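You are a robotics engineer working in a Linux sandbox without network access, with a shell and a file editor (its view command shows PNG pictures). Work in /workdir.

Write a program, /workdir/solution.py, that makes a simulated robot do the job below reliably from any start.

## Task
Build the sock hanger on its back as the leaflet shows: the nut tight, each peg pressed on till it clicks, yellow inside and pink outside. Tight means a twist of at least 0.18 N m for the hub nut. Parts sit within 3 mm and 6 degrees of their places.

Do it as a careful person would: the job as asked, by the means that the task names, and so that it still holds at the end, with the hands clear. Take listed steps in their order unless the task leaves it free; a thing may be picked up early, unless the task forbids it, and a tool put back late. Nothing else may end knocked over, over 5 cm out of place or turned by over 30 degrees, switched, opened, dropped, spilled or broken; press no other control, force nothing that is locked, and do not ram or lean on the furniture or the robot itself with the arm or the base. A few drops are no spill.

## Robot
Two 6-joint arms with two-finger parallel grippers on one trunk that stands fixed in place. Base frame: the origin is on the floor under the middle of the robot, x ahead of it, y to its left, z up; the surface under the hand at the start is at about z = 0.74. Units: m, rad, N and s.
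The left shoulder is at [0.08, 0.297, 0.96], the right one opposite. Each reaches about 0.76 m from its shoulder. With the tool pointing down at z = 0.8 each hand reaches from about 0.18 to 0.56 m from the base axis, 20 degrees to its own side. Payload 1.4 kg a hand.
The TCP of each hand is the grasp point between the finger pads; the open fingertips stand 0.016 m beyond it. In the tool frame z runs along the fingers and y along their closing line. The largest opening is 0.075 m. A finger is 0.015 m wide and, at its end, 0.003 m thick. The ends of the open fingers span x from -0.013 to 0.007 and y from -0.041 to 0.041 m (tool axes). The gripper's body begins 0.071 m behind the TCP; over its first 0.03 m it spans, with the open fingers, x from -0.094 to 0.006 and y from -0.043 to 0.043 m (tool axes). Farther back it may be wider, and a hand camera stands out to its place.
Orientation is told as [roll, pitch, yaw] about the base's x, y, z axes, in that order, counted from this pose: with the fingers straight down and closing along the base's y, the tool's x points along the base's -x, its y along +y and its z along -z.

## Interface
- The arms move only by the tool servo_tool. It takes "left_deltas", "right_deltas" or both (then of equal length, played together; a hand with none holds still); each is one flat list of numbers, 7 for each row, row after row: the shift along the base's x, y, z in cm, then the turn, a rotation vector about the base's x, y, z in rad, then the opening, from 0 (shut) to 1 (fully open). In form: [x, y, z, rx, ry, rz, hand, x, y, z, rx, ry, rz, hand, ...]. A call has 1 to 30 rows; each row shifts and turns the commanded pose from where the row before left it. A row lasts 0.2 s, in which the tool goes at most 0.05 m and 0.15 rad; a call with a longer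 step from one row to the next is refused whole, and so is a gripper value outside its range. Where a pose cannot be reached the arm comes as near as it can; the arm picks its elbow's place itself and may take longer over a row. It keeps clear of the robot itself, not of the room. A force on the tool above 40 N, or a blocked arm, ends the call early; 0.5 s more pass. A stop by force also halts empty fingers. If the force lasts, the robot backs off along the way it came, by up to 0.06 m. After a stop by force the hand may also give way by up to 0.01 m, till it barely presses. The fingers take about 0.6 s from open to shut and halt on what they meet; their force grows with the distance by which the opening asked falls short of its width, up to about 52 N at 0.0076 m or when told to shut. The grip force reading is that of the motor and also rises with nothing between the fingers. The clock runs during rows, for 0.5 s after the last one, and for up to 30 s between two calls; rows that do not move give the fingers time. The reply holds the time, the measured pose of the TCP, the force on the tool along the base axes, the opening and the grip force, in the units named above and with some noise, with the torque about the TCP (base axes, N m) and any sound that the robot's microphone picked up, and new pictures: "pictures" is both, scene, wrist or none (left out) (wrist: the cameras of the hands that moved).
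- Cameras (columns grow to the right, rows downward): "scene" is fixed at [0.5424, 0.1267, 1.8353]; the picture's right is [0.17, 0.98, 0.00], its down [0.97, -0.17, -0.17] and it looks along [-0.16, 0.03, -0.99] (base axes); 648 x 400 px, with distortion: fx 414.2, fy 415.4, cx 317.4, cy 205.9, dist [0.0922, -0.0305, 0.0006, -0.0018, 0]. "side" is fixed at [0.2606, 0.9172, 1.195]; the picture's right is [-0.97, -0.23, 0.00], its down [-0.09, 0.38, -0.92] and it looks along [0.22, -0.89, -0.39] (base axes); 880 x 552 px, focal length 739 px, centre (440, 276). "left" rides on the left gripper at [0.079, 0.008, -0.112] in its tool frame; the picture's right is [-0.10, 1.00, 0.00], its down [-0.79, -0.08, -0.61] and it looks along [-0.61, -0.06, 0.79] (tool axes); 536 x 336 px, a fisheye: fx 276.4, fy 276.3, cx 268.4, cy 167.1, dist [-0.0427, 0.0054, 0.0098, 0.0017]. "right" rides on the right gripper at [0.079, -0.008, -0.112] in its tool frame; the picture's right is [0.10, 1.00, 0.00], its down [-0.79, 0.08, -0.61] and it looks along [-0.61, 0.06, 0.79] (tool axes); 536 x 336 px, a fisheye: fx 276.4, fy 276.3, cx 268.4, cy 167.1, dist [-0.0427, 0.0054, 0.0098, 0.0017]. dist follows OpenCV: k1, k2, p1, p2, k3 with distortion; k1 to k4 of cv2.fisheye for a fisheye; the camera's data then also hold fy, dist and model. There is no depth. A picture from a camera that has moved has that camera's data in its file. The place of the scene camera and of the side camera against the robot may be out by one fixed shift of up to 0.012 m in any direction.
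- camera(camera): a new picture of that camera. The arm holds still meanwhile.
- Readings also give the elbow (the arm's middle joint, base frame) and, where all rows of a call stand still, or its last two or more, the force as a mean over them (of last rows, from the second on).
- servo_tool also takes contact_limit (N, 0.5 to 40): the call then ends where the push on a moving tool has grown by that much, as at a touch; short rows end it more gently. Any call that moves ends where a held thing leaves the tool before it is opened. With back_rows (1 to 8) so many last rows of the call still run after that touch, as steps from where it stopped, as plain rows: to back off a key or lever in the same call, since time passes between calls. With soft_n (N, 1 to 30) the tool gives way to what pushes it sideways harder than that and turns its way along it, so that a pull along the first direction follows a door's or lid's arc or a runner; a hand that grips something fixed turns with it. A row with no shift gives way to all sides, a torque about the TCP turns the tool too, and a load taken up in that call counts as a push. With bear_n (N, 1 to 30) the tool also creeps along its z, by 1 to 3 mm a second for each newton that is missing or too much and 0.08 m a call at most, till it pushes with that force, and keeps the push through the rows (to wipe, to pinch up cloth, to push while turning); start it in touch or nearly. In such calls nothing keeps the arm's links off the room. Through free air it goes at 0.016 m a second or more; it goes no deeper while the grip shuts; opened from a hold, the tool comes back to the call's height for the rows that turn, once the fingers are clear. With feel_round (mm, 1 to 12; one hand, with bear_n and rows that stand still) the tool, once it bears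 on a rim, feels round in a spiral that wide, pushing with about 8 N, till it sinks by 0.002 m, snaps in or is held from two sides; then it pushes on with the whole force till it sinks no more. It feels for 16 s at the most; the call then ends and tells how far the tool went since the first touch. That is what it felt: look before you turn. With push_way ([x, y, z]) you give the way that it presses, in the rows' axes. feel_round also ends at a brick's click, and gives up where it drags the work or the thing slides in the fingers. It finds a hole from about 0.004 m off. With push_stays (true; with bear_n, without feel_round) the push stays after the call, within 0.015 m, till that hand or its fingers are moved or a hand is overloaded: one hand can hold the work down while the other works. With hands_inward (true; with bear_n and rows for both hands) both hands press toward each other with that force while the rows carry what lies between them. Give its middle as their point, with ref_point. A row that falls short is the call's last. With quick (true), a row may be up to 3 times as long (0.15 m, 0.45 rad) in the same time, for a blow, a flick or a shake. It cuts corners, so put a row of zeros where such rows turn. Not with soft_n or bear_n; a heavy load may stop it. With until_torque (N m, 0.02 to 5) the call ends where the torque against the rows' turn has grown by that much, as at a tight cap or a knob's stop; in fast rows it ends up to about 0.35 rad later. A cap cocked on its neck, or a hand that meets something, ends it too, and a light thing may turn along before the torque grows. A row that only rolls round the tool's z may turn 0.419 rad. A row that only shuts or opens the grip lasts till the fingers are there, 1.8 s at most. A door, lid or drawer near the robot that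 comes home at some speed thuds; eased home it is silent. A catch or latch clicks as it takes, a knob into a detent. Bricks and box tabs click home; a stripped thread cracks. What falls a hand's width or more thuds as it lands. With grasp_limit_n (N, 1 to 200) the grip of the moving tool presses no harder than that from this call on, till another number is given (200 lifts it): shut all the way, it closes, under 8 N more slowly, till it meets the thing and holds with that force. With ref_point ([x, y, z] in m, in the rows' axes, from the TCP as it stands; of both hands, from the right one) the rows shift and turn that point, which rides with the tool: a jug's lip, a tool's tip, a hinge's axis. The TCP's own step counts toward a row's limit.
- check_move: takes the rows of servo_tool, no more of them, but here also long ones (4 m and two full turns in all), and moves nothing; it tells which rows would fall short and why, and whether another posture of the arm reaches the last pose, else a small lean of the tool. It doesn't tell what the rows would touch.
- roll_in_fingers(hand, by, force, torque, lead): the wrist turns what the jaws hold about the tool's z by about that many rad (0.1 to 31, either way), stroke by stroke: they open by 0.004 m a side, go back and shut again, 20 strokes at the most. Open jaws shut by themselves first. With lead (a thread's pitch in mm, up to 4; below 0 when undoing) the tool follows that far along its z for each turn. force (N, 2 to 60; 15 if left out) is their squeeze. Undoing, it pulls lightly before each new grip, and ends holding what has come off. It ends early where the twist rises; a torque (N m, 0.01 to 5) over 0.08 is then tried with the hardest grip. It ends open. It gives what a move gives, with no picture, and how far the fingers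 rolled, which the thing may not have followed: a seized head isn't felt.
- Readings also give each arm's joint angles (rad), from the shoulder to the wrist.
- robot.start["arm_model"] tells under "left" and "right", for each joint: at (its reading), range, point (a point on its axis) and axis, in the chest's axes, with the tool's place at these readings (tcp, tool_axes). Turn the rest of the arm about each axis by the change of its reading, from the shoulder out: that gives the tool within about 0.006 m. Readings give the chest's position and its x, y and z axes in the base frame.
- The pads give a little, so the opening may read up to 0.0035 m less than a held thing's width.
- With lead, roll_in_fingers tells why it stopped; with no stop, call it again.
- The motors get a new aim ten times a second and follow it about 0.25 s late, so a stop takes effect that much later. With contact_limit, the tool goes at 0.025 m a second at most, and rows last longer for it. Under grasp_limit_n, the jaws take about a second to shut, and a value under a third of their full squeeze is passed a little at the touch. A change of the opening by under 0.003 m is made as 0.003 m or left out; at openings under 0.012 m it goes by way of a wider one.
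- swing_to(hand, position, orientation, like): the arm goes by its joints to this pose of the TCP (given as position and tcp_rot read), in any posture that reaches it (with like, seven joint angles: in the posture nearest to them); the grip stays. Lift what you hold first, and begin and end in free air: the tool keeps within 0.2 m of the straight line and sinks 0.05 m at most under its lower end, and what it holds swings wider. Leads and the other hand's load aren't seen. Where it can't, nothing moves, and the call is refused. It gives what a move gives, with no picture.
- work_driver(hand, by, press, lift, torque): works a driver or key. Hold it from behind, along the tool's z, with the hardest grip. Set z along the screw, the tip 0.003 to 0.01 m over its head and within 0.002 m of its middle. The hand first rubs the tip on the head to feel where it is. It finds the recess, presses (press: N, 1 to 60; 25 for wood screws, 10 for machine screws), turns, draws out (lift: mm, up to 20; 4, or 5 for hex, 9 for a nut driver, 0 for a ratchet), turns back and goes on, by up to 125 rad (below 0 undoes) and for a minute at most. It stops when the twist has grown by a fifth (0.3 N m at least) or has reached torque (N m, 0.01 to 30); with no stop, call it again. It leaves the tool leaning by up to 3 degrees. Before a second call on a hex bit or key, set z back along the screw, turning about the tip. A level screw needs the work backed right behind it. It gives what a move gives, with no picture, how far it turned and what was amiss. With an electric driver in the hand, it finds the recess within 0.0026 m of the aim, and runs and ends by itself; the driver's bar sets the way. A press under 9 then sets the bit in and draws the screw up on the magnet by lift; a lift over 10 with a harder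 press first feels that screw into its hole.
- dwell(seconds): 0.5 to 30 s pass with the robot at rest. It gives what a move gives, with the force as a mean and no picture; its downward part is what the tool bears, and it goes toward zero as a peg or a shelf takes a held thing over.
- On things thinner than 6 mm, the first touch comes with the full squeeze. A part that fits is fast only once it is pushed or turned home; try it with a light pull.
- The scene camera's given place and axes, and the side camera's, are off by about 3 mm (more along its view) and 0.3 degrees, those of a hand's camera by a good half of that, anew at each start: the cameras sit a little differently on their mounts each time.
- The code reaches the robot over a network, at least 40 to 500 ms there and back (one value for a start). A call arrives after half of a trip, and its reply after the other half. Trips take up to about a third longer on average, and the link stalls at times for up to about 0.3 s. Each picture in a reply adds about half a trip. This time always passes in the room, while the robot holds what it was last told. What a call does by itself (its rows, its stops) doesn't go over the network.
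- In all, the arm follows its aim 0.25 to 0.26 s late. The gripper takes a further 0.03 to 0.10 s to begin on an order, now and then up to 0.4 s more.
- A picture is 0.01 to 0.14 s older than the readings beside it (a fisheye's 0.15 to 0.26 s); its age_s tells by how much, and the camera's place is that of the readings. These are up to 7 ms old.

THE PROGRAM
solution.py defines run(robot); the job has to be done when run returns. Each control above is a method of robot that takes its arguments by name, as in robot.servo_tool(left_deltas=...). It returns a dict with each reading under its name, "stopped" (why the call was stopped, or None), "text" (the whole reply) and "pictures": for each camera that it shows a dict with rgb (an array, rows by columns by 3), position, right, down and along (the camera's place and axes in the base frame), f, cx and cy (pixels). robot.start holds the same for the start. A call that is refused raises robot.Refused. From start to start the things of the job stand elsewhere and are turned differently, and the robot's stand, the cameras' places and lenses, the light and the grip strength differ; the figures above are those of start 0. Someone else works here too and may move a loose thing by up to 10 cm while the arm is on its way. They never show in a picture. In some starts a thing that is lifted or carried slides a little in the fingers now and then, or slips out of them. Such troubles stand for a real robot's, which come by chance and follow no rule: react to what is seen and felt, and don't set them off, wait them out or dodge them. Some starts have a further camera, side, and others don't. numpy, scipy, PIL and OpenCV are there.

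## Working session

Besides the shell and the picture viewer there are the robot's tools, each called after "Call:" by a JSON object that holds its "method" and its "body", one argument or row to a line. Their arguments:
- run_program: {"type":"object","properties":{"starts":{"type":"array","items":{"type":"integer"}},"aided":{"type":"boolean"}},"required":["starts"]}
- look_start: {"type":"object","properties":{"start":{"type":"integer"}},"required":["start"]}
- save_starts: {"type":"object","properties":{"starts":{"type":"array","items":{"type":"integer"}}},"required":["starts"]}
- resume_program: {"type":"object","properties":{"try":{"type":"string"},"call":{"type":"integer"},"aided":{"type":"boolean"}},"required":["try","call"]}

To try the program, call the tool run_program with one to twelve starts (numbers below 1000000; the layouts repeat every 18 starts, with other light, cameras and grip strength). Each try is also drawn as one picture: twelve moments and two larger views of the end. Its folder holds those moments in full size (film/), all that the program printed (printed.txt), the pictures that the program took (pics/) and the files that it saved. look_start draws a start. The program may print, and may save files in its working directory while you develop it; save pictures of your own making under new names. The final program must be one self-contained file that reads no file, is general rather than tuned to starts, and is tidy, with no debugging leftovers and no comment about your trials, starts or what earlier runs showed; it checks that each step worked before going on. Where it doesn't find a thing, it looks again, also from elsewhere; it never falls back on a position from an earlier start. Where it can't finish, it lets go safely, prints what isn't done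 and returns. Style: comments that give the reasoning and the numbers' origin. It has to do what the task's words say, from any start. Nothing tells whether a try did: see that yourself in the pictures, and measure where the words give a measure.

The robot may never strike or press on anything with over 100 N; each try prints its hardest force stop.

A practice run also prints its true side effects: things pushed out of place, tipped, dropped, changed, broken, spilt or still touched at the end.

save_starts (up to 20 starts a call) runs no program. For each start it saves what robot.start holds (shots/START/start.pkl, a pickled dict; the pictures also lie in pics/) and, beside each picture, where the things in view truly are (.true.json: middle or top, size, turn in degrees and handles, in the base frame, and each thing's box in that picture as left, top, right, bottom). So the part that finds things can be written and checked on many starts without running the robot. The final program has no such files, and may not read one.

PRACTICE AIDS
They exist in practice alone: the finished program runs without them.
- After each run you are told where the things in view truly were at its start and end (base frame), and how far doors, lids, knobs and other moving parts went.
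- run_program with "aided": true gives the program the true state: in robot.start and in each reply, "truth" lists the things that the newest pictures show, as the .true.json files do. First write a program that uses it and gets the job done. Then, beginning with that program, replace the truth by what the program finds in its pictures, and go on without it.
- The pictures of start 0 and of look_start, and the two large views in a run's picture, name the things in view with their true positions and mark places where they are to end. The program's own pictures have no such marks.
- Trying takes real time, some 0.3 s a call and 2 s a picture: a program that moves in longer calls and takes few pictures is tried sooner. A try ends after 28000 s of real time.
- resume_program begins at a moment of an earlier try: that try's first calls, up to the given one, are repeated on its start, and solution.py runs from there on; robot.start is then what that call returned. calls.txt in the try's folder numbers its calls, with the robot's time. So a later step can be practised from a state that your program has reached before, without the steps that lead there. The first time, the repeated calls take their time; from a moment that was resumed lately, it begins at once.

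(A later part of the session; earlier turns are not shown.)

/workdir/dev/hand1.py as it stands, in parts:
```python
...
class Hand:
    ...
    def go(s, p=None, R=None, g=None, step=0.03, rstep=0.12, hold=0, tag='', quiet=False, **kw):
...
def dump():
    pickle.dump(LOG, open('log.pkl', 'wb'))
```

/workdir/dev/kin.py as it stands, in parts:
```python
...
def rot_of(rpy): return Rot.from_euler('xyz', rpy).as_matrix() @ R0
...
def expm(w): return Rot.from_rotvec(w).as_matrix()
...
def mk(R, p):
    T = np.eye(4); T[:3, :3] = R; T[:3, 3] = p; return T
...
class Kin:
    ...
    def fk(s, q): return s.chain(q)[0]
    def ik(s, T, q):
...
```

```bash
cd /workdir; cat dev/kin.py dev/hand1.py > solution.py; cat >> solution.py <<'EOF'
def run(robot):
    L, Rr = Hand(robot, 'left'), Hand(robot, 'right')
    off = np.radians([0.54, -0.14, 0.31, 1.52, 2.16, 0.75]); sh = np.array([9.26, -2.31, -0.66]) * 1e-3
    def ori(yaw, tilt=0): return expm([0, 0, yaw]) @ rot_of([0, -tilt, 0])
    def tgo(p, R, **kw):
        q = L.kin.ik(mk(R, np.array(p) - sh), L.q)[0]; T = L.kin.fk(q - off)
        return L.go(T[:3, 3], T[:3, :3], **kw)
    def look(tgt, yaw, tilt, tag, dist=0.19, ang=25):
        R = ori(yaw, tilt); a = np.radians(ang)
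        p = np.array(tgt) - R @ (np.array([0.079, 0, -0.112]) + dist * np.array([-np.sin(a), 0, np.cos(a)]))
        Rr.go(p, R, 1.0, hold=3, tag=tag, pictures='wrist')
    show = np.array([0.36, 0.08, 0.95])
    look(show, 1.3, 0.9, 'ready', 0.3)
    for name, p, yaw, g0, dz in (('disc', [0.455, 0.215, 0.747 + 0.004 + 0.016], 0, 0.7, -0.015), ('arm', [0.324 - 0.03, 0.175, 0.747 + 0.003 + 0.016], 0, 0.45, -0.01),
                       ('peg', [0.32, 0.285, 0.747 + 0.058], 0, 0.45, -0.03), ('nut', [0.31, 0.427, 0.74 + 0.005 + 0.016], 1.57, 0.6, -0.015)):
        p = np.array(p); R = ori(yaw)
        tgo([p[0], p[1], 0.9], R, g=g0); tgo(p + [0, 0, 0.02], R); tgo(p, R, step=0.01, hold=2, tag=name + ' open', pictures='wrist')
        tgo(p, R, g=0, hold=4, tag=name + ' shut', pictures='wrist'); print(L.r['left_gripper_force'], L.r['text'][-200:] if 'sound' in L.r['text'] else '')
        tgo([p[0], p[1], 0.9], R, step=0.02)
        tgo(show, ori(0), hold=2, tag=name + ' up', pictures='wrist')
        look(show + [0, 0, dz], 1.3, 1.0, name + ' side')
        look(show + [0, 0, dz], 1.3, 1.5, name + ' below')
        tgo(show, ori(-1.3))
        look(show + [0, 0, dz], 1.3, 1.1, name + ' side2')
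        look(show, 1.3, 0.9, 'ready', 0.3)
        tgo([p[0], p[1], 0.9], R); tgo(p + [0, 0, 0.02], R); tgo(p, R, step=0.01); tgo(p, R, g=g0, hold=3); tgo([p[0], p[1], 0.9], R, step=0.02)
    Rr.go([0.3, -0.3, 0.95], ori(0))
    for tilt in (0, 0.5):
        R = ori(-0.5, tilt); p = np.array([0.42, 0.06, 0.747 + 0.016 * np.cos(tilt) + 0.007 * np.sin(tilt)])
        tgo(p + [0, 0, 0.1], R, g=0); tgo(p + [0, 0, 0.006], R, hold=2, tag='press0', pictures='wrist')
        for d in (3, 1.5, 0, -1.5, -3, -5, -8, -11, -15, -20, -8, 0, 5):
            tgo(p + [0, 0, d * 1e-3], R, hold=2, tag='press %.1f' % d, pictures='wrist' if d in (-8, -20) else 'none')
            if L.r['stopped']: break
        tgo(p + [0, 0, 0.1], R)
    dump()
EOF
sed -i "s/pictures='wrist' if d in (-8, -20) else 'none')/**(dict(pictures='wrist') if d in (-8, -20) else {}))/" solution.py
```

```text
(no output)
```

Call:
{"method": "run_program", "body": {
  "starts": [3],
  "aided": true
}}

```text
start 3: the program ran to its end; ended at 190 s after 94 calls; force stops 1, the hardest at 43 N; side effects: none; picture: runs/006_start3/film.png
truly, at the start (base frame, m): hanger hub middle [0.256, 0.032, 0.766], turned 57.0 degrees; hanger arm middle [0.324, 0.225, 0.759], turned 0.0 degrees; hanger arm middle [0.324, 0.175, 0.759], turned 0.0 degrees; hanger arm middle [0.286, -0.169, 0.759], turned 26.0 degrees; hanger arm middle [0.324, -0.225, 0.759], turned 0.0 degrees; hanger hook middle [0.438, -0.159, 0.755], turned 17.0 degrees; clamp disc middle [0.455, 0.215, 0.753], turned -90.0 degrees; hub nut middle [0.31, 0.427, 0.747], turned -176.0 degrees; yellow hanger peg middle [0.32, 0.285, 0.78], turned -90.0 degrees; yellow hanger peg middle [0.38, 0.345, 0.78], turned -90.0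 degrees; yellow hanger peg middle [0.32, -0.285, 0.78], turned -90.0 degrees; yellow hanger peg middle [0.38, -0.345, 0.78], turned -90.0 degrees; pink hanger peg middle [0.38, 0.285, 0.78], turned -90.0 degrees; pink hanger peg middle [0.32, 0.345, 0.78], turned -90.0 degrees; pink hanger peg middle [0.38, -0.285, 0.78], turned -90.0 degrees; pink hanger peg middle [0.32, -0.345, 0.78], turned -90.0 degrees
truly, at the end (base frame, m): hanger hub middle [0.256, 0.032, 0.766], turned 57.0 degrees; hanger arm middle [0.324, 0.225, 0.759], turned 0.0 degrees; hanger arm middle [0.324, 0.175, 0.759], turned 0.0 degrees; hanger arm middle [0.286, -0.169, 0.759], turned 26.0 degrees; hanger arm middle [0.324, -0.225, 0.759], turned 0.0 degrees; hanger hook middle [0.438, -0.159, 0.755], turned 17.0 degrees; clamp disc middle [0.455, 0.214, 0.753], turned -90.0 degrees; hub nut middle [0.311, 0.425, 0.747], turned -177.0 degrees; yellow hanger peg middle [0.308, 0.249, 0.764], turned 85.0 degrees; yellow hanger peg middle [0.38, 0.345, 0.78], turned -90.0 degrees; yellow hanger peg middle [0.32, -0.285, 0.78], turned -90.0 degrees; yellow hanger peg middle [0.38, -0.345, 0.78], turned -90.0 degrees; pink hanger peg middle [0.38, 0.285, 0.78], turned -90.0 degrees; pink hanger peg middle [0.32, 0.345, 0.78], turned -90.0 degrees; pink hanger peg middle [0.38, -0.285, 0.78], turned -90.0 degrees; pink hanger peg middle [0.32, -0.345, 0.78], turned -90.0 degrees
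err mm [ 1.5 -4.1 -1.5] deg [0.05 0.47 0.38] f [ 2.7 -2.3  5.6] w 0.0 None 
press 0.0 t 157.0 err mm [ 1.8 -3.8 -0.8] deg [0.03 0.55 0.32] f [-3.4  0.8  7.2] w 0.0 None 
press -1.5 t 158.4 err mm [ 1.9 -3.7  0.6] deg [0.08 0.65 0.32] f [-1.8 -0.2  8. ] w 0.0 None 
press -3.0 t 159.7 err mm [ 1.8 -3.6  1.7] deg [0.08 0.65 0.32] f [-2.5  1.4  9.5] w 0.0 None 
press -5.0 t 161.0 err mm [ 1.4 -3.3  3.3] deg [0.08 0.65 0.32] f [ 0.  -1.3 13.1] w 0.0 None 
press -8.0 t 162.3 err mm [ 1.3 -3.2  5.9] deg [0.13 0.75 0.38] f [ 1.8 -0.8 15.8] w 0.0 None 
press -11.0 t 163.9 err mm [ 0.9 -3.1  8.4] deg [0.13 0.75 0.38] f [ 2.  -1.4 20.2] w 0.0 None 
press -15.0 t 165.2 err mm [ 0.3 -2.7 11.2] deg [0.22 0.9  0.32] f [ 1.5 -2.2 24.8] w 0.0 None 
press -20.0 t 166.6 err mm [-1.3 -1.9 14.2] deg [0.36 1.28 0.38] f [-1.2  0.5 29.5] w 0.0 None 
press -8.0 t 168.0 err mm [ 1.1 -3.2  5.7] deg [-0.13  0.63  0.37] f [ 1.7 -2.3 17.1] w 0.0 None 
press 0.0 t 169.4 err mm [ 1.8 -3.4 -0.6] deg [-0.13  0.63  0.37] f [-4.5  2.2  8. ] w 0.0 None 
press 5.0 t 170.8 err mm [ 3.  -3.7 -4. ] deg [-0.21  0.48  0.32] f [-4.1  2.1  1.8] w 0.0 None 
 t 172.3 err mm [ 2.8 -3.  -6.2] deg [-0.1   0.68  0.37] f [-0.6  0.  -1.2] w 0.0 None 
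 t 174.0 err mm [ 2.3 -3.6 -4.6] deg [0.09 0.63 0.04] f [ 4.5 -2.5  0. ] w 0.0 None 
press0 t 176.0 err mm [ 3.7 -3.2 -2.4] deg [-0.07  0.45  0.13] f [-0.6  0.5  1.8] w 0.0 None 
press 3.0 t 177.4 err mm [ 3.3 -2.8 -2.6] deg [0.08 0.5  0.19] f [-0.5  0.6  3.6] w 0.0 None 
press 1.5 t 178.7 err mm [ 3.2 -2.8 -1.6] deg [0.08 0.5  0.19] f [-2.1  0.9  6.9] w 0.0 None 
press 0.0 t 180.1 err mm [ 3.1 -2.6 -0.6] deg [0.08 0.5  0.19] f [-3.   1.3  9.3] w 0.0 None 
press -1.5 t 181.4 err mm [ 2.9 -2.6  0.5] deg [0.1  0.55 0.19] f [-3.7  2.7 13.7] w 0.0 None 
press -3.0 t 182.7 err mm [ 2.7 -2.7  1.5] deg [0.1  0.55 0.19] f [-4.4  3.3 17.7] w 0.0 None 
press -5.0 t 184.1 err mm [ 2.5 -3.   3. ] deg [0.2  0.63 0.1 ] f [-6.2  5.  21.5] w 0.0 None 
press -8.0 t 185.4 err mm [ 2.1 -2.8  4.4] deg [0.3  0.7  0.13] f [-10.1   6.5  30.1] w 0.0 None 
press -11.0 t 186.8 err mm [ 0.8 -2.2  4.4] deg [0.5  1.06 0.07] f [-10.3   7.   31.3] w 0.0 None 
press -15.0 t 188.2 err mm [ 3.1 -3.7 13.6] deg [0.06 0.58 0.04] f [-4.4  2.8 14.8] w 0.0007 stopped in row 3 (left hand): the force on the tool passed its limit at 43 N (the readings are from after the stop); the commanded pose is now the measured one 
 t 189.7 err mm [-3.2  0.7 -7.6] deg [0.35 1.   0.02] f [ 1.1 -0.1 -1.5] w 0.0 None
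```

```bash
cd /workdir; ls; ls dev runs runs/006_start3 runs/006_start3/pics | head -150; cat runs/006_start3/printed.txt | head -120
```

```text
dev
pics
runs
shots
solution.py
start0
v
dev:
base0.py
calib0.py
calib1.py
calib2.py
calib3.py
cam.py
errfit.py
errfit2.py
hand1.py
kin.py
mont.py
parts.py
sets.pkl
sets1.pkl
sets2.pkl
sets3.pkl
shp.py
t.py

runs:
002_start1
003_start0
004_start3
006_start3

runs/006_start3:
calls.txt
film
film.png
log.pkl
pics
printed.txt
solution.py

runs/006_start3/pics:
000_left.json
000_left.png
000_right.json
000_right.png
000_scene.json
000_scene.png
000_side.json
000_side.png
001_right.json
001_right.png
005_left.json
005_left.png
006_left.json
006_left.png
009_left.json
009_left.png
010_right.json
010_right.png
012_right.json
012_right.png
015_right.json
015_right.png
016_right.json
016_right.png
026_left.json
026_left.png
028_left.json
028_left.png
030_left.json
030_left.png
032_right.json
032_right.png
033_right.json
033_right.png
036_right.json
036_right.png
037_right.json
037_right.png
047_left.json
047_left.png
048_left.json
048_left.png
051_left.json
051_left.png
052_right.json
052_right.png
054_right.json
054_right.png
057_right.json
057_right.png
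058_right.json
058_right.png
068_left.json
068_left.png
070_left.json
070_left.png
072_left.json
072_left.png
074_right.json
074_right.png
075_right.json
075_right.png
078_right.json
078_right.png
079_right.json
079_right.png
089_left.json
089_left.png
097_left.json
097_left.png
101_left.json
101_left.png
102_left.json
102_left.png
108_left.json
108_left.png
116_left.json
116_left.png
ready t 3.9 err mm [ 0.5 -0.4 -0.8] deg [-0.26  0.15 -0.2 ] f [2.  1.1 0.3] w 0.0751 None 
 t 6.1 err mm [-1.6  1.1  0.1] deg [ 0.13 -0.04  0.05] f [-4.3  0.2 -0.8] w 0.0529 None 
 t 7.6 err mm [-0.2  2.   0.6] deg [ 0.25 -0.09  0.05] f [ 0.1 -0.8  1.9] w 0.0529 None 
disc open t 9.4 err mm [ 0.4  0.6 -0.6] deg [ 0.25 -0.04 -0.07] f [-0.1  0.2  0.3] w 0.0529 None 
disc shut t 11.4 err mm [ 0.5  0.7 -0.6] deg [ 0.13 -0.04 -0.07] f [ 0.2 -0.1  2. ] w 0.0289 None 
52.3 
 t 13.6 err mm [-0.6  1.9 -1.6] deg [0.13 0.08 0.05] f [-2.1  0.9 -1.1] w 0.0289 None 
disc up t 16.0 err mm [-0.2 -0.3 -0.6] deg [-0.19  0.05 -0.34] f [ 0.5 -0.3 -0.9] w 0.0289 None 
disc side t 18.2 err mm [-1.2  1.  -1.1] deg [ 0.09 -0.09  0.19] f [-1.1 -1.2 -0.4] w 0.0751 None 
disc below t 20.6 err mm [-0.   1.  -0.1] deg [-0.26 -0.08  0.12] f [0.1 0.3 1.5] w 0.0751 None 
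 t 23.6 err mm [-0.3  0.3 -0.2] deg [-0.03  0.27  0.38] f [ 2.  -1.4  0. ] w 0.0289 None 
disc side2 t 25.8 err mm [ -2.8 -10.1 -13.7] deg [-2.76  3.41 -2.77] f [-1.6 -7.9 -2.5] w 0.0751 None 
ready t 28.0 err mm [-0.7  0.5 -1.2] deg [-0.14  0.15 -0.15] f [-0.6 -0.1 -0.9] w 0.0751 None 
 t 31.1 err mm [ 0.9 -0.8 -0.7] deg [ 0.02  0.08 -0.19] f [-0.3  0.4  0.8] w 0.0289 None 
 t 32.6 err mm [ 0.4 -0.2 -0.6] deg [0.02 0.14 0.22] f [-0.3 -0.5  1.5] w 0.0289 None 
 t 33.9 err mm [ 0.7 -0.3 -0.7] deg [0.02 0.14 0.22] f [ 0.3 -0.8  0.8] w 0.0289 None 
 t 35.6 err mm [ 0.7 -0.5 -0.7] deg [0.02 0.14 0.22] f [-0.5  0.5  0.3] w 0.0529 None 
 t 37.8 err mm [-0.2 -1.5 -2.3] deg [0.02 0.31 0.1 ] f [-1.4  0.3 -2.4] w 0.0529 None 
 t 39.7 err mm [-0.2 -1.4 -1.9] deg [ 0.08  0.04 -0.17] f [ 2.2 -0.9  0.7] w 0.0337 None 
 t 41.2 err mm [ 1.9 -1.   0.6] deg [-0.15 -0.13 -0.  ] f [ 0.2 -1.6  1.7] w 0.0337 None 
arm open t 43.0 err mm [ 0.5 -0.6 -1.4] deg [-0.03  0.05  0.05] f [0.2 0.  1.6] w 0.0337 None 
arm shut t 45.0 err mm [ 1.  -0.6 -1.4] deg [-0.03  0.04  0.17] f [-2.   0.4  0.4] w 0.0118 None 
52.1 
 t 47.2 err mm [ 1.3 -0.6 -3.1] deg [ 0.08  0.16 -0.  ] f [-0.6  0.2 -1.2] w 0.0118 None 
arm up t 49.4 err mm [ 2.  -3.  -2.3] deg [-0.19 -0.12 -0.17] f [-2.2  0.8 -1.2] w 0.0118 None 
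arm side t 51.6 err mm [-2.2  0.2  0.8] deg [-0.29  0.02  0.13] f [-1.7 -1.9 -0.9] w 0.0751 None 
arm below t 54.0 err mm [0.7 0.5 1. ] deg [-0.09 -0.1   0.  ] f [-0.3  0.8  2. ] w 0.0751 None 
 t 57.0 err mm [10.  -0.4 -2.1] deg [ 0.69 -2.09  0.89] f [-0.1  3.3 -1.2] w 0.0118 None 
arm side2 t 59.2 err mm [ -7.3 -13.  -18.9] deg [-3.69  5.75 -3.41] f [ -2.5 -11.   -5.3] w 0.0751 None 
ready t 61.4 err mm [-1.6  2.  -1.6] deg [ 0.16  0.14 -0.23] f [ 0.1  0.2 -1.9] w 0.0751 None 
 t 64.5 err mm [ 0.3 -1.6 -2. ] deg [-0.03  0.1  -0.29] f [ 2.2 -1.4  0.1] w 0.0118 None 
 t 66.0 err mm [ 0.9  0.2 -2.5] deg [-0.15 -0.13  0.05] f [0.2 0.3 0.3] w 0.0118 None 
 t 67.3 err mm [ 0.3 -0.5 -1.8] deg [-0.03  0.05 -0.18] f [-4.4  0.7  3.9] w 0.0118 None 
 t 69.0 err mm [ 0.1 -0.2 -2.1] deg [-0.03  0.22  0.11] f [-0.4  0.2  1.9] w 0.034 None 
 t 71.2 err mm [-0.9 -1.6 -3.2] deg [-0.03  0.22  0.05] f [ 1.9  0.1 -1.9] w 0.034 None 
 t 72.7 err mm [ 1.8  0.4 -2.3] deg [0.03 0.25 0.1 ] f [-3.4 -0.6  0. ] w 0.034 None 
 t 74.0 err mm [ 2.7 -0.8  0.4] deg [ 0.15  0.13 -0.07] f [-0.3  0.8  1.6] w 0.034 None 
peg open t 75.8 err mm [ 1.8 -1.  -0.8] deg [ 0.09  0.19 -0.07] f [ 0.8  0.7 -0.2] w 0.034 None 
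peg shut t 77.8 err mm [ 2.1 -0.8 -1.2] deg [0.09 0.19 0.04] f [1.7 0.3 2.3] w 0.0126 None 
52.2 
 t 79.6 err mm [-0.1 -0.1 -4.5] deg [0.09 0.36 0.1 ] f [ 0.4 -0.8 -0.4] w 0.0126 None 
peg up t 82.3 err mm [ 0.3 -3.3 -1.8] deg [-0.14 -0.13  0.23] f [-2.6  1.6 -1.5] w 0.0126 None 
peg side t 84.6 err mm [-2.6  0.1  0.8] deg [0.   0.   0.34] f [-1.3 -1.3  0.3] w 0.0751 None 
peg below t 87.0 err mm [-1.1  0.4  1.1] deg [-0.12 -0.26  0.01] f [-0.4  0.3  1.8] w 0.0751 None 
 t 90.0 err mm [ 1.1 -1.2 -2.9] deg [0.27 0.23 0.5 ] f [ 3.4 -3.8  1.5] w 0.0126 None 
peg side2 t 92.1 err mm [ -2.7  -9.4 -11.4] deg [-2.18  3.   -2.77] f [-0.9 -7.8 -3.5] w 0.0751 None 
ready t 94.6 err mm [-0.4  1.   1.1] deg [ 0.06 -0.02  0.11] f [-1.  -0.5 -0.6] w 0.0751 None 
 t 97.6 err mm [ 1.8 -2.8 -4.4] deg [-0.08  0.19  0.32] f [ 4.   0.  -0.2] w 0.0126 None 
 t 98.9 err mm [ 2.1 -2.  -2.3] deg [-0.08  0.13  0.38] f [0.2 0.5 2.4] w 0.0126 None 
 t 100.3 err mm [ 0.8 -1.4  3.5] deg [-0.08  0.31  0.44] f [ 3.2 -1.  24.1] w 0.0126 None 
 t 102.0 err mm [ 0.1 -1.6 -2.8] deg [-0.08  0.54  0.44] f [-1.6  0.3  1.3] w 0.0337 None 
 t 103.8 err mm [ 1.2 -1.5 -2.9] deg [-0.08  0.42  0.44] f [ 0.1 -1.2 -1.7] w 0.0337 None 
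 t 107.3 err mm [ 1.4 -2.6 -2. ] deg [-0.19 -0.05  0.03] f [ 0.8  0.5 -0.3] w 0.0448 None 
 t 108.9 err mm [ 0.4 -2.7 -1.4] deg [-0.19 -0.16  0.03] f [-2.  -1.6  0.8] w 0.0448 None 
nut open t 110.6 err mm [ 1.4 -2.3 -1.4] deg [-0.19 -0.16  0.15] f [ 0.5 -0.4  0.8] w 0.0448 None 
nut shut t 112.7 err mm [ 1.5 -2.8 -1.7] deg [-0.08 -0.28  0.03] f [-2.   0.   0.4] w 0.0248 None 
52.3 
 t 114.9 err mm [ 0.8 -2.5 -3. ] deg [-0.19 -0.05  0.2 ] f [ 0.5 -0.6 -1.7] w 0.0248 None 
nut up t 118.8 err mm [ 1.4 -2.7 -1.8] deg [-0.31  0.16  0.58] f [-2.4  0.8 -0.4] w 0.0248 None 
nut side t 121.1 err mm [-2.3  0.7 -0.8] deg [-0.22  0.29 -0.06] f [-2.4 -2.  -0.9] w 0.0751 None 
nut below t 123.5 err mm [-0.1  0.9  1.2] deg [-0.1  -0.15 -0.34] f [0.  1.1 1.1] w 0.0751 None 
 t 126.5 err mm [ 0.5 -2.9 -4. ] deg [0.21 0.45 0.61] f [-1.4  1.3 -0.3] w 0.0248 None 
nut side2 t 128.7 err mm [ -5.1 -12.9 -15.2] deg [-3.43  4.63 -3.34] f [-2.9 -9.8 -3.2] w 0.0751 None 
ready t 130.9 err mm [-1.9 -0.9 -1. ] deg [ 0.03  0.32 -0.17] f [ 1.3  0.5 -1. ] w 0.0751 None 
 t 136.5 err mm [ 1.1 -3.1 -4.7] deg [-0.48 -0.16  0.32] f [-1.5 -1.8 -1. ] w 0.0248 None 
 t 138.0 err mm [ 1.6 -3.8 -2.5] deg [-0.36 -0.28  0.21] f [-1.5  0.3  1.6] w 0.0248 None 
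 t 139.3 err mm [ 2.  -4.  -2.1] deg [-0.47 -0.05  0.32] f [-1.6 -1.3  7.7] w 0.0248 None 
 t 141.1 err mm [ 1.8 -4.7 -3.4] deg [-0.65  0.13  0.2 ] f [-1.6 -0.2  0.7] w 0.0448 None 
 t 143.2 err mm [ 1.7 -4.9 -4.6] deg [-0.59  0.07  0.49] f [ 0.7 -0.6 -1.5] w 0.0448 None 
 t 146.5 err mm [-0.6  2.3 -0.9] deg [-0.11 -0.11  0.11] f [-2.  -0.2 -0.2] w 0.0751 None 
 t 151.0 err mm [ 1.8 -4.4 -4.8] deg [-0.17  0.2   0.55] f [-5.4  3.6 -1.2] w 0.0 None 
press0 t 153.0 err mm [ 1.4 -4.6 -2.5] deg [-0.06  0.4   0.26] f [0.4 0.7 2.1] w 0.0 None 
press 3.0 t 154.4 err mm [ 1.3 -4.3 -2.6] deg [-0.    0.5   0.26] f [-0.7 -0.5  1.6] w 0.0 None 
press 1.5 t 155.7 err mm [ 1.5 -4.1 -1.5] deg [0.05 0.47 0.38] f [ 2.7 -2.3  5.6] w 0.0 None 
press 0.0 t 157.0 err mm [ 1.8 -3.8 -0.8] deg [0.03 0.55 0.32] f [-3.4  0.8  7.2] w 0.0 None 
press -1.5 t 158.4 err mm [ 1.9 -3.7  0.6] deg [0.08 0.65 0.32] f [-1.8 -0.2  8. ] w 0.0 None 
press -3.0 t 159.7 err mm [ 1.8 -3.6  1.7] deg [0.08 0.65 0.32] f [-2.5  1.4  9.5] w 0.0 None 
press -5.0 t 161.0 err mm [ 1.4 -3.3  3.3] deg [0.08 0.65 0.32] f [ 0.  -1.3 13.1] w 0.0 None 
press -8.0 t 162.3 err mm [ 1.3 -3.2  5.9] deg [0.13 0.75 0.38] f [ 1.8 -0.8 15.8] w 0.0 None 
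press -11.0 t 163.9 err mm [ 0.9 -3.1  8.4] deg [0.13 0.75 0.38] f [ 2.  -1.4 20.2] w 0.0 None 
press -15.0 t 165.2 err mm [ 0.3 -2.7 11.2] deg [0.22 0.9  0.32] f [ 1.5 -2.2 24.8] w 0.0 None 
press -20.0 t 166.6 err mm [-1.3 -1.9 14.2] deg [0.36 1.28 0.38] f [-1.2  0.5 29.5] w 0.0 None 
press -8.0 t 168.0 err mm [ 1.1 -3.2  5.7] deg [-0.13  0.63  0.37] f [ 1.7 -2.3 17.1] w 0.0 None 
press 0.0 t 169.4 err mm [ 1.8 -3.4 -0.6] deg [-0.13  0.63  0.37] f [-4.5  2.2  8. ] w 0.0 None 
press 5.0 t 170.8 err mm [ 3.  -3.7 -4. ] deg [-0.21  0.48  0.32] f [-4.1  2.1  1.8] w 0.0 None 
 t 172.3 err mm [ 2.8 -3.  -6.2] deg [-0.1   0.68  0.37] f [-0.6  0.  -1.2] w 0.0 None 
 t 174.0 err mm [ 2.3 -3.6 -4.6] deg [0.09 0.63 0.04] f [ 4.5 -2.5  0. ] w 0.0 None 
press0 t 176.0 err mm [ 3.7 -3.2 -2.4] deg [-0.07  0.45  0.13] f [-0.6  0.5  1.8] w 0.0 None 
press 3.0 t 177.4 err mm [ 3.3 -2.8 -2.6] deg [0.08 0.5  0.19] f [-0.5  0.6  3.6] w 0.0 None 
press 1.5 t 178.7 err mm [ 3.2 -2.8 -1.6] deg [0.08 0.5  0.19] f [-2.1  0.9  6.9] w 0.0 None 
press 0.0 t 180.1 err mm [ 3.1 -2.6 -0.6] deg [0.08 0.5  0.19] f [-3.   1.3  9.3] w 0.0 None 
press -1.5 t 181.4 err mm [ 2.9 -2.6  0.5] deg [0.1  0.55 0.19] f [-3.7  2.7 13.7] w 0.0 None 
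press -3.0 t 182.7 err mm [ 2.7 -2.7  1.5] deg [0.1  0.55 0.19] f [-4.4  3.3 17.7] w 0.0 None 
press -5.0 t 184.1 err mm [ 2.5 -3.   3. ] deg [0.2  0.63 0.1 ] f [-6.2  5.  21.5] w 0.0 None 
press -8.0 t 185.4 err mm [ 2.1 -2.8  4.4] deg [0.3  0.7  0.13] f [-10.1   6.5  30.1] w 0.0 None 
press -11.0 t 186.8 err mm [ 0.8 -2.2  4.4] deg [0.5  1.06 0.07] f [-10.3   7.   31.3] w 0.0 None 
press -15.0 t 188.2 err mm [ 3.1 -3.7 13.6] deg [0.06 0.58 0.04] f [-4.4  2.8 14.8] w 0.0007 stopped in row 3 (left hand): the force on the tool passed its limit at 43 N (the readings are from after the stop); the commanded pose is now the measured one 
 t 189.7 err mm [-3.2  0.7 -7.6] deg [0.35 1.   0.02] f [ 1.1 -0.1 -1.5] w 0.0 None 
```

```bash
cd /workdir; cat solution.py; cat dev/cam.py
```

```text
import numpy as np
from scipy.spatial.transform import Rotation as Rot
R0 = np.diag([-1., 1., -1.])
def rot_of(rpy): return Rot.from_euler('xyz', rpy).as_matrix() @ R0
def rpy_of(R): return Rot.from_matrix(R @ R0).as_euler('xyz')
def expm(w): return Rot.from_rotvec(w).as_matrix()
def logm(R): return Rot.from_matrix(R).as_rotvec()
def mk(R, p):
    T = np.eye(4); T[:3, :3] = R; T[:3, 3] = p; return T
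IDX = [0, 1, 3, 4, 5, 6]
class Kin:
    def __init__(s, m, chest):
        s.at = np.array(m['at'])[IDX]; s.rng = np.array(m['range'])[IDX]
        s.pt = np.array(m['point'])[IDX] + chest; s.ax = np.array(m['axis'])[IDX]
        s.ax /= np.linalg.norm(s.ax, axis=1)[:, None]
        s.T0 = mk(Rot.from_matrix(np.array(m['tool_axes']).T).as_matrix(), np.array(m['tcp']) + chest)
    def chain(s, q):
        T = np.eye(4); ax = []; pt = []
        for i in range(6):
            ax.append(T[:3, :3] @ s.ax[i]); pt.append(T[:3, :3] @ s.pt[i] + T[:3, 3])
            R = expm(s.ax[i] * (q[i] - s.at[i])); T = T @ mk(R, s.pt[i] - R @ s.pt[i])
        return T @ s.T0, np.array(ax), np.array(pt)
    def fk(s, q): return s.chain(q)[0]
    def ik(s, T, q):
        q = np.array(q, float)
        for _ in range(60):
            F, ax, pt = s.chain(q)
            e = np.r_[T[:3, 3] - F[:3, 3], 0.2 * logm(T[:3, :3] @ F[:3, :3].T)]
            if np.linalg.norm(e) < 1e-5: break
            J = np.c_[np.cross(ax, F[:3, 3] - pt), 0.2 * ax].T
            dq = np.linalg.solve(J.T @ J + 1e-5 * np.eye(6), J.T @ e)
            q += dq * min(1, 0.4 / np.abs(dq).max())
        return q, np.linalg.norm(e), np.min(np.minimum(q - s.rng[:, 0], s.rng[:, 1] - q))
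import pickle, os, sys, time
LOG = []
class Hand:
    def __init__(s, robot, name):
        s.robot, s.name = robot, name
        s.take(robot.start)
        s.kin = Kin(robot.start['arm_model'][name], np.array(robot.start['chest position']))
        s.cp, s.cR, s.g = s.p.copy(), s.R.copy(), min(1, s.w / 0.075)
    def take(s, r):
        s.r = r
        s.p = np.array(r[s.name + '_position']); s.R = rot_of(r[s.name + '_tcp_rot'])
        s.f = np.array(r[s.name + '_wrist_force']); s.w = r[s.name + '_width']
        s.q = np.array(r[s.name + '_joint angles'])[IDX]
    def rows(s, rows, tag='', **kw):
        r = s.robot.servo_tool(**{s.name + '_deltas': [float(x) for x in np.ravel(rows)]}, **kw)
        s.take(r)
        LOG.append(dict(tag=tag, hand=s.name, r=r, cp=s.cp.copy(), cR=s.cR.copy()))
        return r
    def go(s, p=None, R=None, g=None, step=0.03, rstep=0.12, hold=0, tag='', quiet=False, **kw):
        p = s.cp if p is None else np.array(p, float); R = s.cR if R is None else R
        q, e, m = s.kin.ik(mk(R, p), s.q)
        if e > 1e-4 or m < 0.02:
            print(tag, 'UNREACHABLE', p, q.round(2), e, m); return None
        g = s.g if g is None else g
        d = p - s.cp; w = logm(R @ s.cR.T)
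        n = int(max(1, np.ceil(np.linalg.norm(d) / step), np.ceil(np.linalg.norm(w) / rstep)))
        rows = [[*(d / n * 100), *(w / n), g]] * n + [[0] * 6 + [g]] * hold
        s.cp, s.cR, s.g = p.copy(), R.copy(), g
        while len(rows) > 30:
            s.rows(rows[:30]); rows = rows[30:]
        r = s.rows(rows, tag, **kw)
        short = [v for k, v in r.items() if 'reach' in k]
        if not quiet: print(tag, 't', r['t'], 'err mm', np.round((s.p - s.cp) * 1e3, 1), 'deg', np.round(np.degrees(logm(s.R @ s.cR.T)), 2), 'f', s.f, 'w', s.w, r['stopped'], short or '')
        if short or r['stopped']: s.cp, s.cR = s.p.copy(), s.R.copy()
        return r
def dump():
    pickle.dump(LOG, open('log.pkl', 'wb'))
def run(robot):
    L, Rr = Hand(robot, 'left'), Hand(robot, 'right')
    off = np.radians([0.54, -0.14, 0.31, 1.52, 2.16, 0.75]); sh = np.array([9.26, -2.31, -0.66]) * 1e-3
    def ori(yaw, tilt=0): return expm([0, 0, yaw]) @ rot_of([0, -tilt, 0])
    def tgo(p, R, **kw):
        q = L.kin.ik(mk(R, np.array(p) - sh), L.q)[0]; T = L.kin.fk(q - off)
        return L.go(T[:3, 3], T[:3, :3], **kw)
    def look(tgt, yaw, tilt, tag, dist=0.19, ang=25):
        R = ori(yaw, tilt); a = np.radians(ang)
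        p = np.array(tgt) - R @ (np.array([0.079, 0, -0.112]) + dist * np.array([-np.sin(a), 0, np.cos(a)]))
        Rr.go(p, R, 1.0, hold=3, tag=tag, pictures='wrist')
    show = np.array([0.36, 0.08, 0.95])
    look(show, 1.3, 0.9, 'ready', 0.3)
    for name, p, yaw, g0, dz in (('disc', [0.455, 0.215, 0.747 + 0.004 + 0.016], 0, 0.7, -0.015), ('arm', [0.324 - 0.03, 0.175, 0.747 + 0.003 + 0.016], 0, 0.45, -0.01),
                       ('peg', [0.32, 0.285, 0.747 + 0.058], 0, 0.45, -0.03), ('nut', [0.31, 0.427, 0.74 + 0.005 + 0.016], 1.57, 0.6, -0.015)):
        p = np.array(p); R = ori(yaw)
        tgo([p[0], p[1], 0.9], R, g=g0); tgo(p + [0, 0, 0.02], R); tgo(p, R, step=0.01, hold=2, tag=name + ' open', pictures='wrist')
        tgo(p, R, g=0, hold=4, tag=name + ' shut', pictures='wrist'); print(L.r['left_gripper_force'], L.r['text'][-200:] if 'sound' in L.r['text'] else '')
        tgo([p[0], p[1], 0.9], R, step=0.02)
        tgo(show, ori(0), hold=2, tag=name + ' up', pictures='wrist')
        look(show + [0, 0, dz], 1.3, 1.0, name + ' side')
        look(show + [0, 0, dz], 1.3, 1.5, name + ' below')
        tgo(show, ori(-1.3))
        look(show + [0, 0, dz], 1.3, 1.1, name + ' side2')
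        look(show, 1.3, 0.9, 'ready', 0.3)
        tgo([p[0], p[1], 0.9], R); tgo(p + [0, 0, 0.02], R); tgo(p, R, step=0.01); tgo(p, R, g=g0, hold=3); tgo([p[0], p[1], 0.9], R, step=0.02)
    Rr.go([0.3, -0.3, 0.95], ori(0))
    for tilt in (0, 0.5):
        R = ori(-0.5, tilt); p = np.array([0.42, 0.06, 0.747 + 0.016 * np.cos(tilt) + 0.007 * np.sin(tilt)])
        tgo(p + [0, 0, 0.1], R, g=0); tgo(p + [0, 0, 0.006], R, hold=2, tag='press0', pictures='wrist')
        for d in (3, 1.5, 0, -1.5, -3, -5, -8, -11, -15, -20, -8, 0, 5):
            tgo(p + [0, 0, d * 1e-3], R, hold=2, tag='press %.1f' % d, **(dict(pictures='wrist') if d in (-8, -20) else {}))
            if L.r['stopped']: break
        tgo(p + [0, 0, 0.1], R)
    dump()
import numpy as np, cv2
from kin import *
class Cam:
    def __init__(s, d):
        s.rgb = d.get('rgb'); s.f = np.array([d['f'], d.get('fy', d['f'])]); s.c = np.array([d['cx'], d['cy']])
        s.dist = np.array(d.get('dist', [0] * 5), float); s.fish = d.get('model') == 'fisheye'
        s.T = mk(Rot.from_matrix(np.c_[d['right'], d['down'], d['along']]).as_matrix(), d['position'])
    def proj_c(s, P):
        x, y, z = P[..., 0], P[..., 1], P[..., 2]; k = s.dist
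        if s.fish:
            r = np.hypot(x, y) + 1e-12; t = np.arctan2(r, z); t2 = t * t
            g = t * (1 + t2 * (k[0] + t2 * (k[1] + t2 * (k[2] + t2 * k[3])))) / r
            u, v = x * g, y * g
        else:
            x, y = x / z, y / z; r2 = x * x + y * y; g = 1 + r2 * (k[0] + r2 * (k[1] + r2 * k[4]))
            u = x * g + 2 * k[2] * x * y + k[3] * (r2 + 2 * x * x); v = y * g + k[2] * (r2 + 2 * y * y) + 2 * k[3] * x * y
        return np.stack([u, v], -1) * s.f + s.c
    def proj(s, P, T=None):
        T = s.T if T is None else T
        return s.proj_c((np.asarray(P) - T[:3, 3]) @ T[:3, :3])
    def ray_c(s, uv):
        m = (np.asarray(uv, float) - s.c) / s.f; k = s.dist
        if s.fish:
            d = np.linalg.norm(m, axis=-1) + 1e-12; t = d.copy()
            for _ in range(8):
                t2 = t * t; t = d / (1 + t2 * (k[0] + t2 * (k[1] + t2 * (k[2] + t2 * k[3]))))
            return np.concatenate([m * (np.sin(t) / d)[..., None], np.cos(t)[..., None]], -1)
        p = m.copy()
        for _ in range(10):
            p = p + m - (s.proj_c(np.concatenate([p, np.ones_like(p[..., :1])], -1)) - s.c) / s.f
        p = np.concatenate([p, np.ones_like(p[..., :1])], -1)
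        return p / np.linalg.norm(p, axis=-1, keepdims=True)
    def ray(s, uv): return s.ray_c(uv) @ s.T[:3, :3].T
    def on_z(s, uv, z):
        d = s.ray(uv); o = s.T[:3, 3]
        return o + d * ((z - o[2]) / d[..., 2])[..., None]
def tri(cams, uvs):
    A = np.zeros((3, 3)); b = np.zeros(3)
    for c, uv in zip(cams, uvs):
        d = c.ray(np.array(uv, float)); M = np.eye(3) - np.outer(d, d); A += M; b += M @ c.T[:3, 3]
    return np.linalg.solve(A, b)
```

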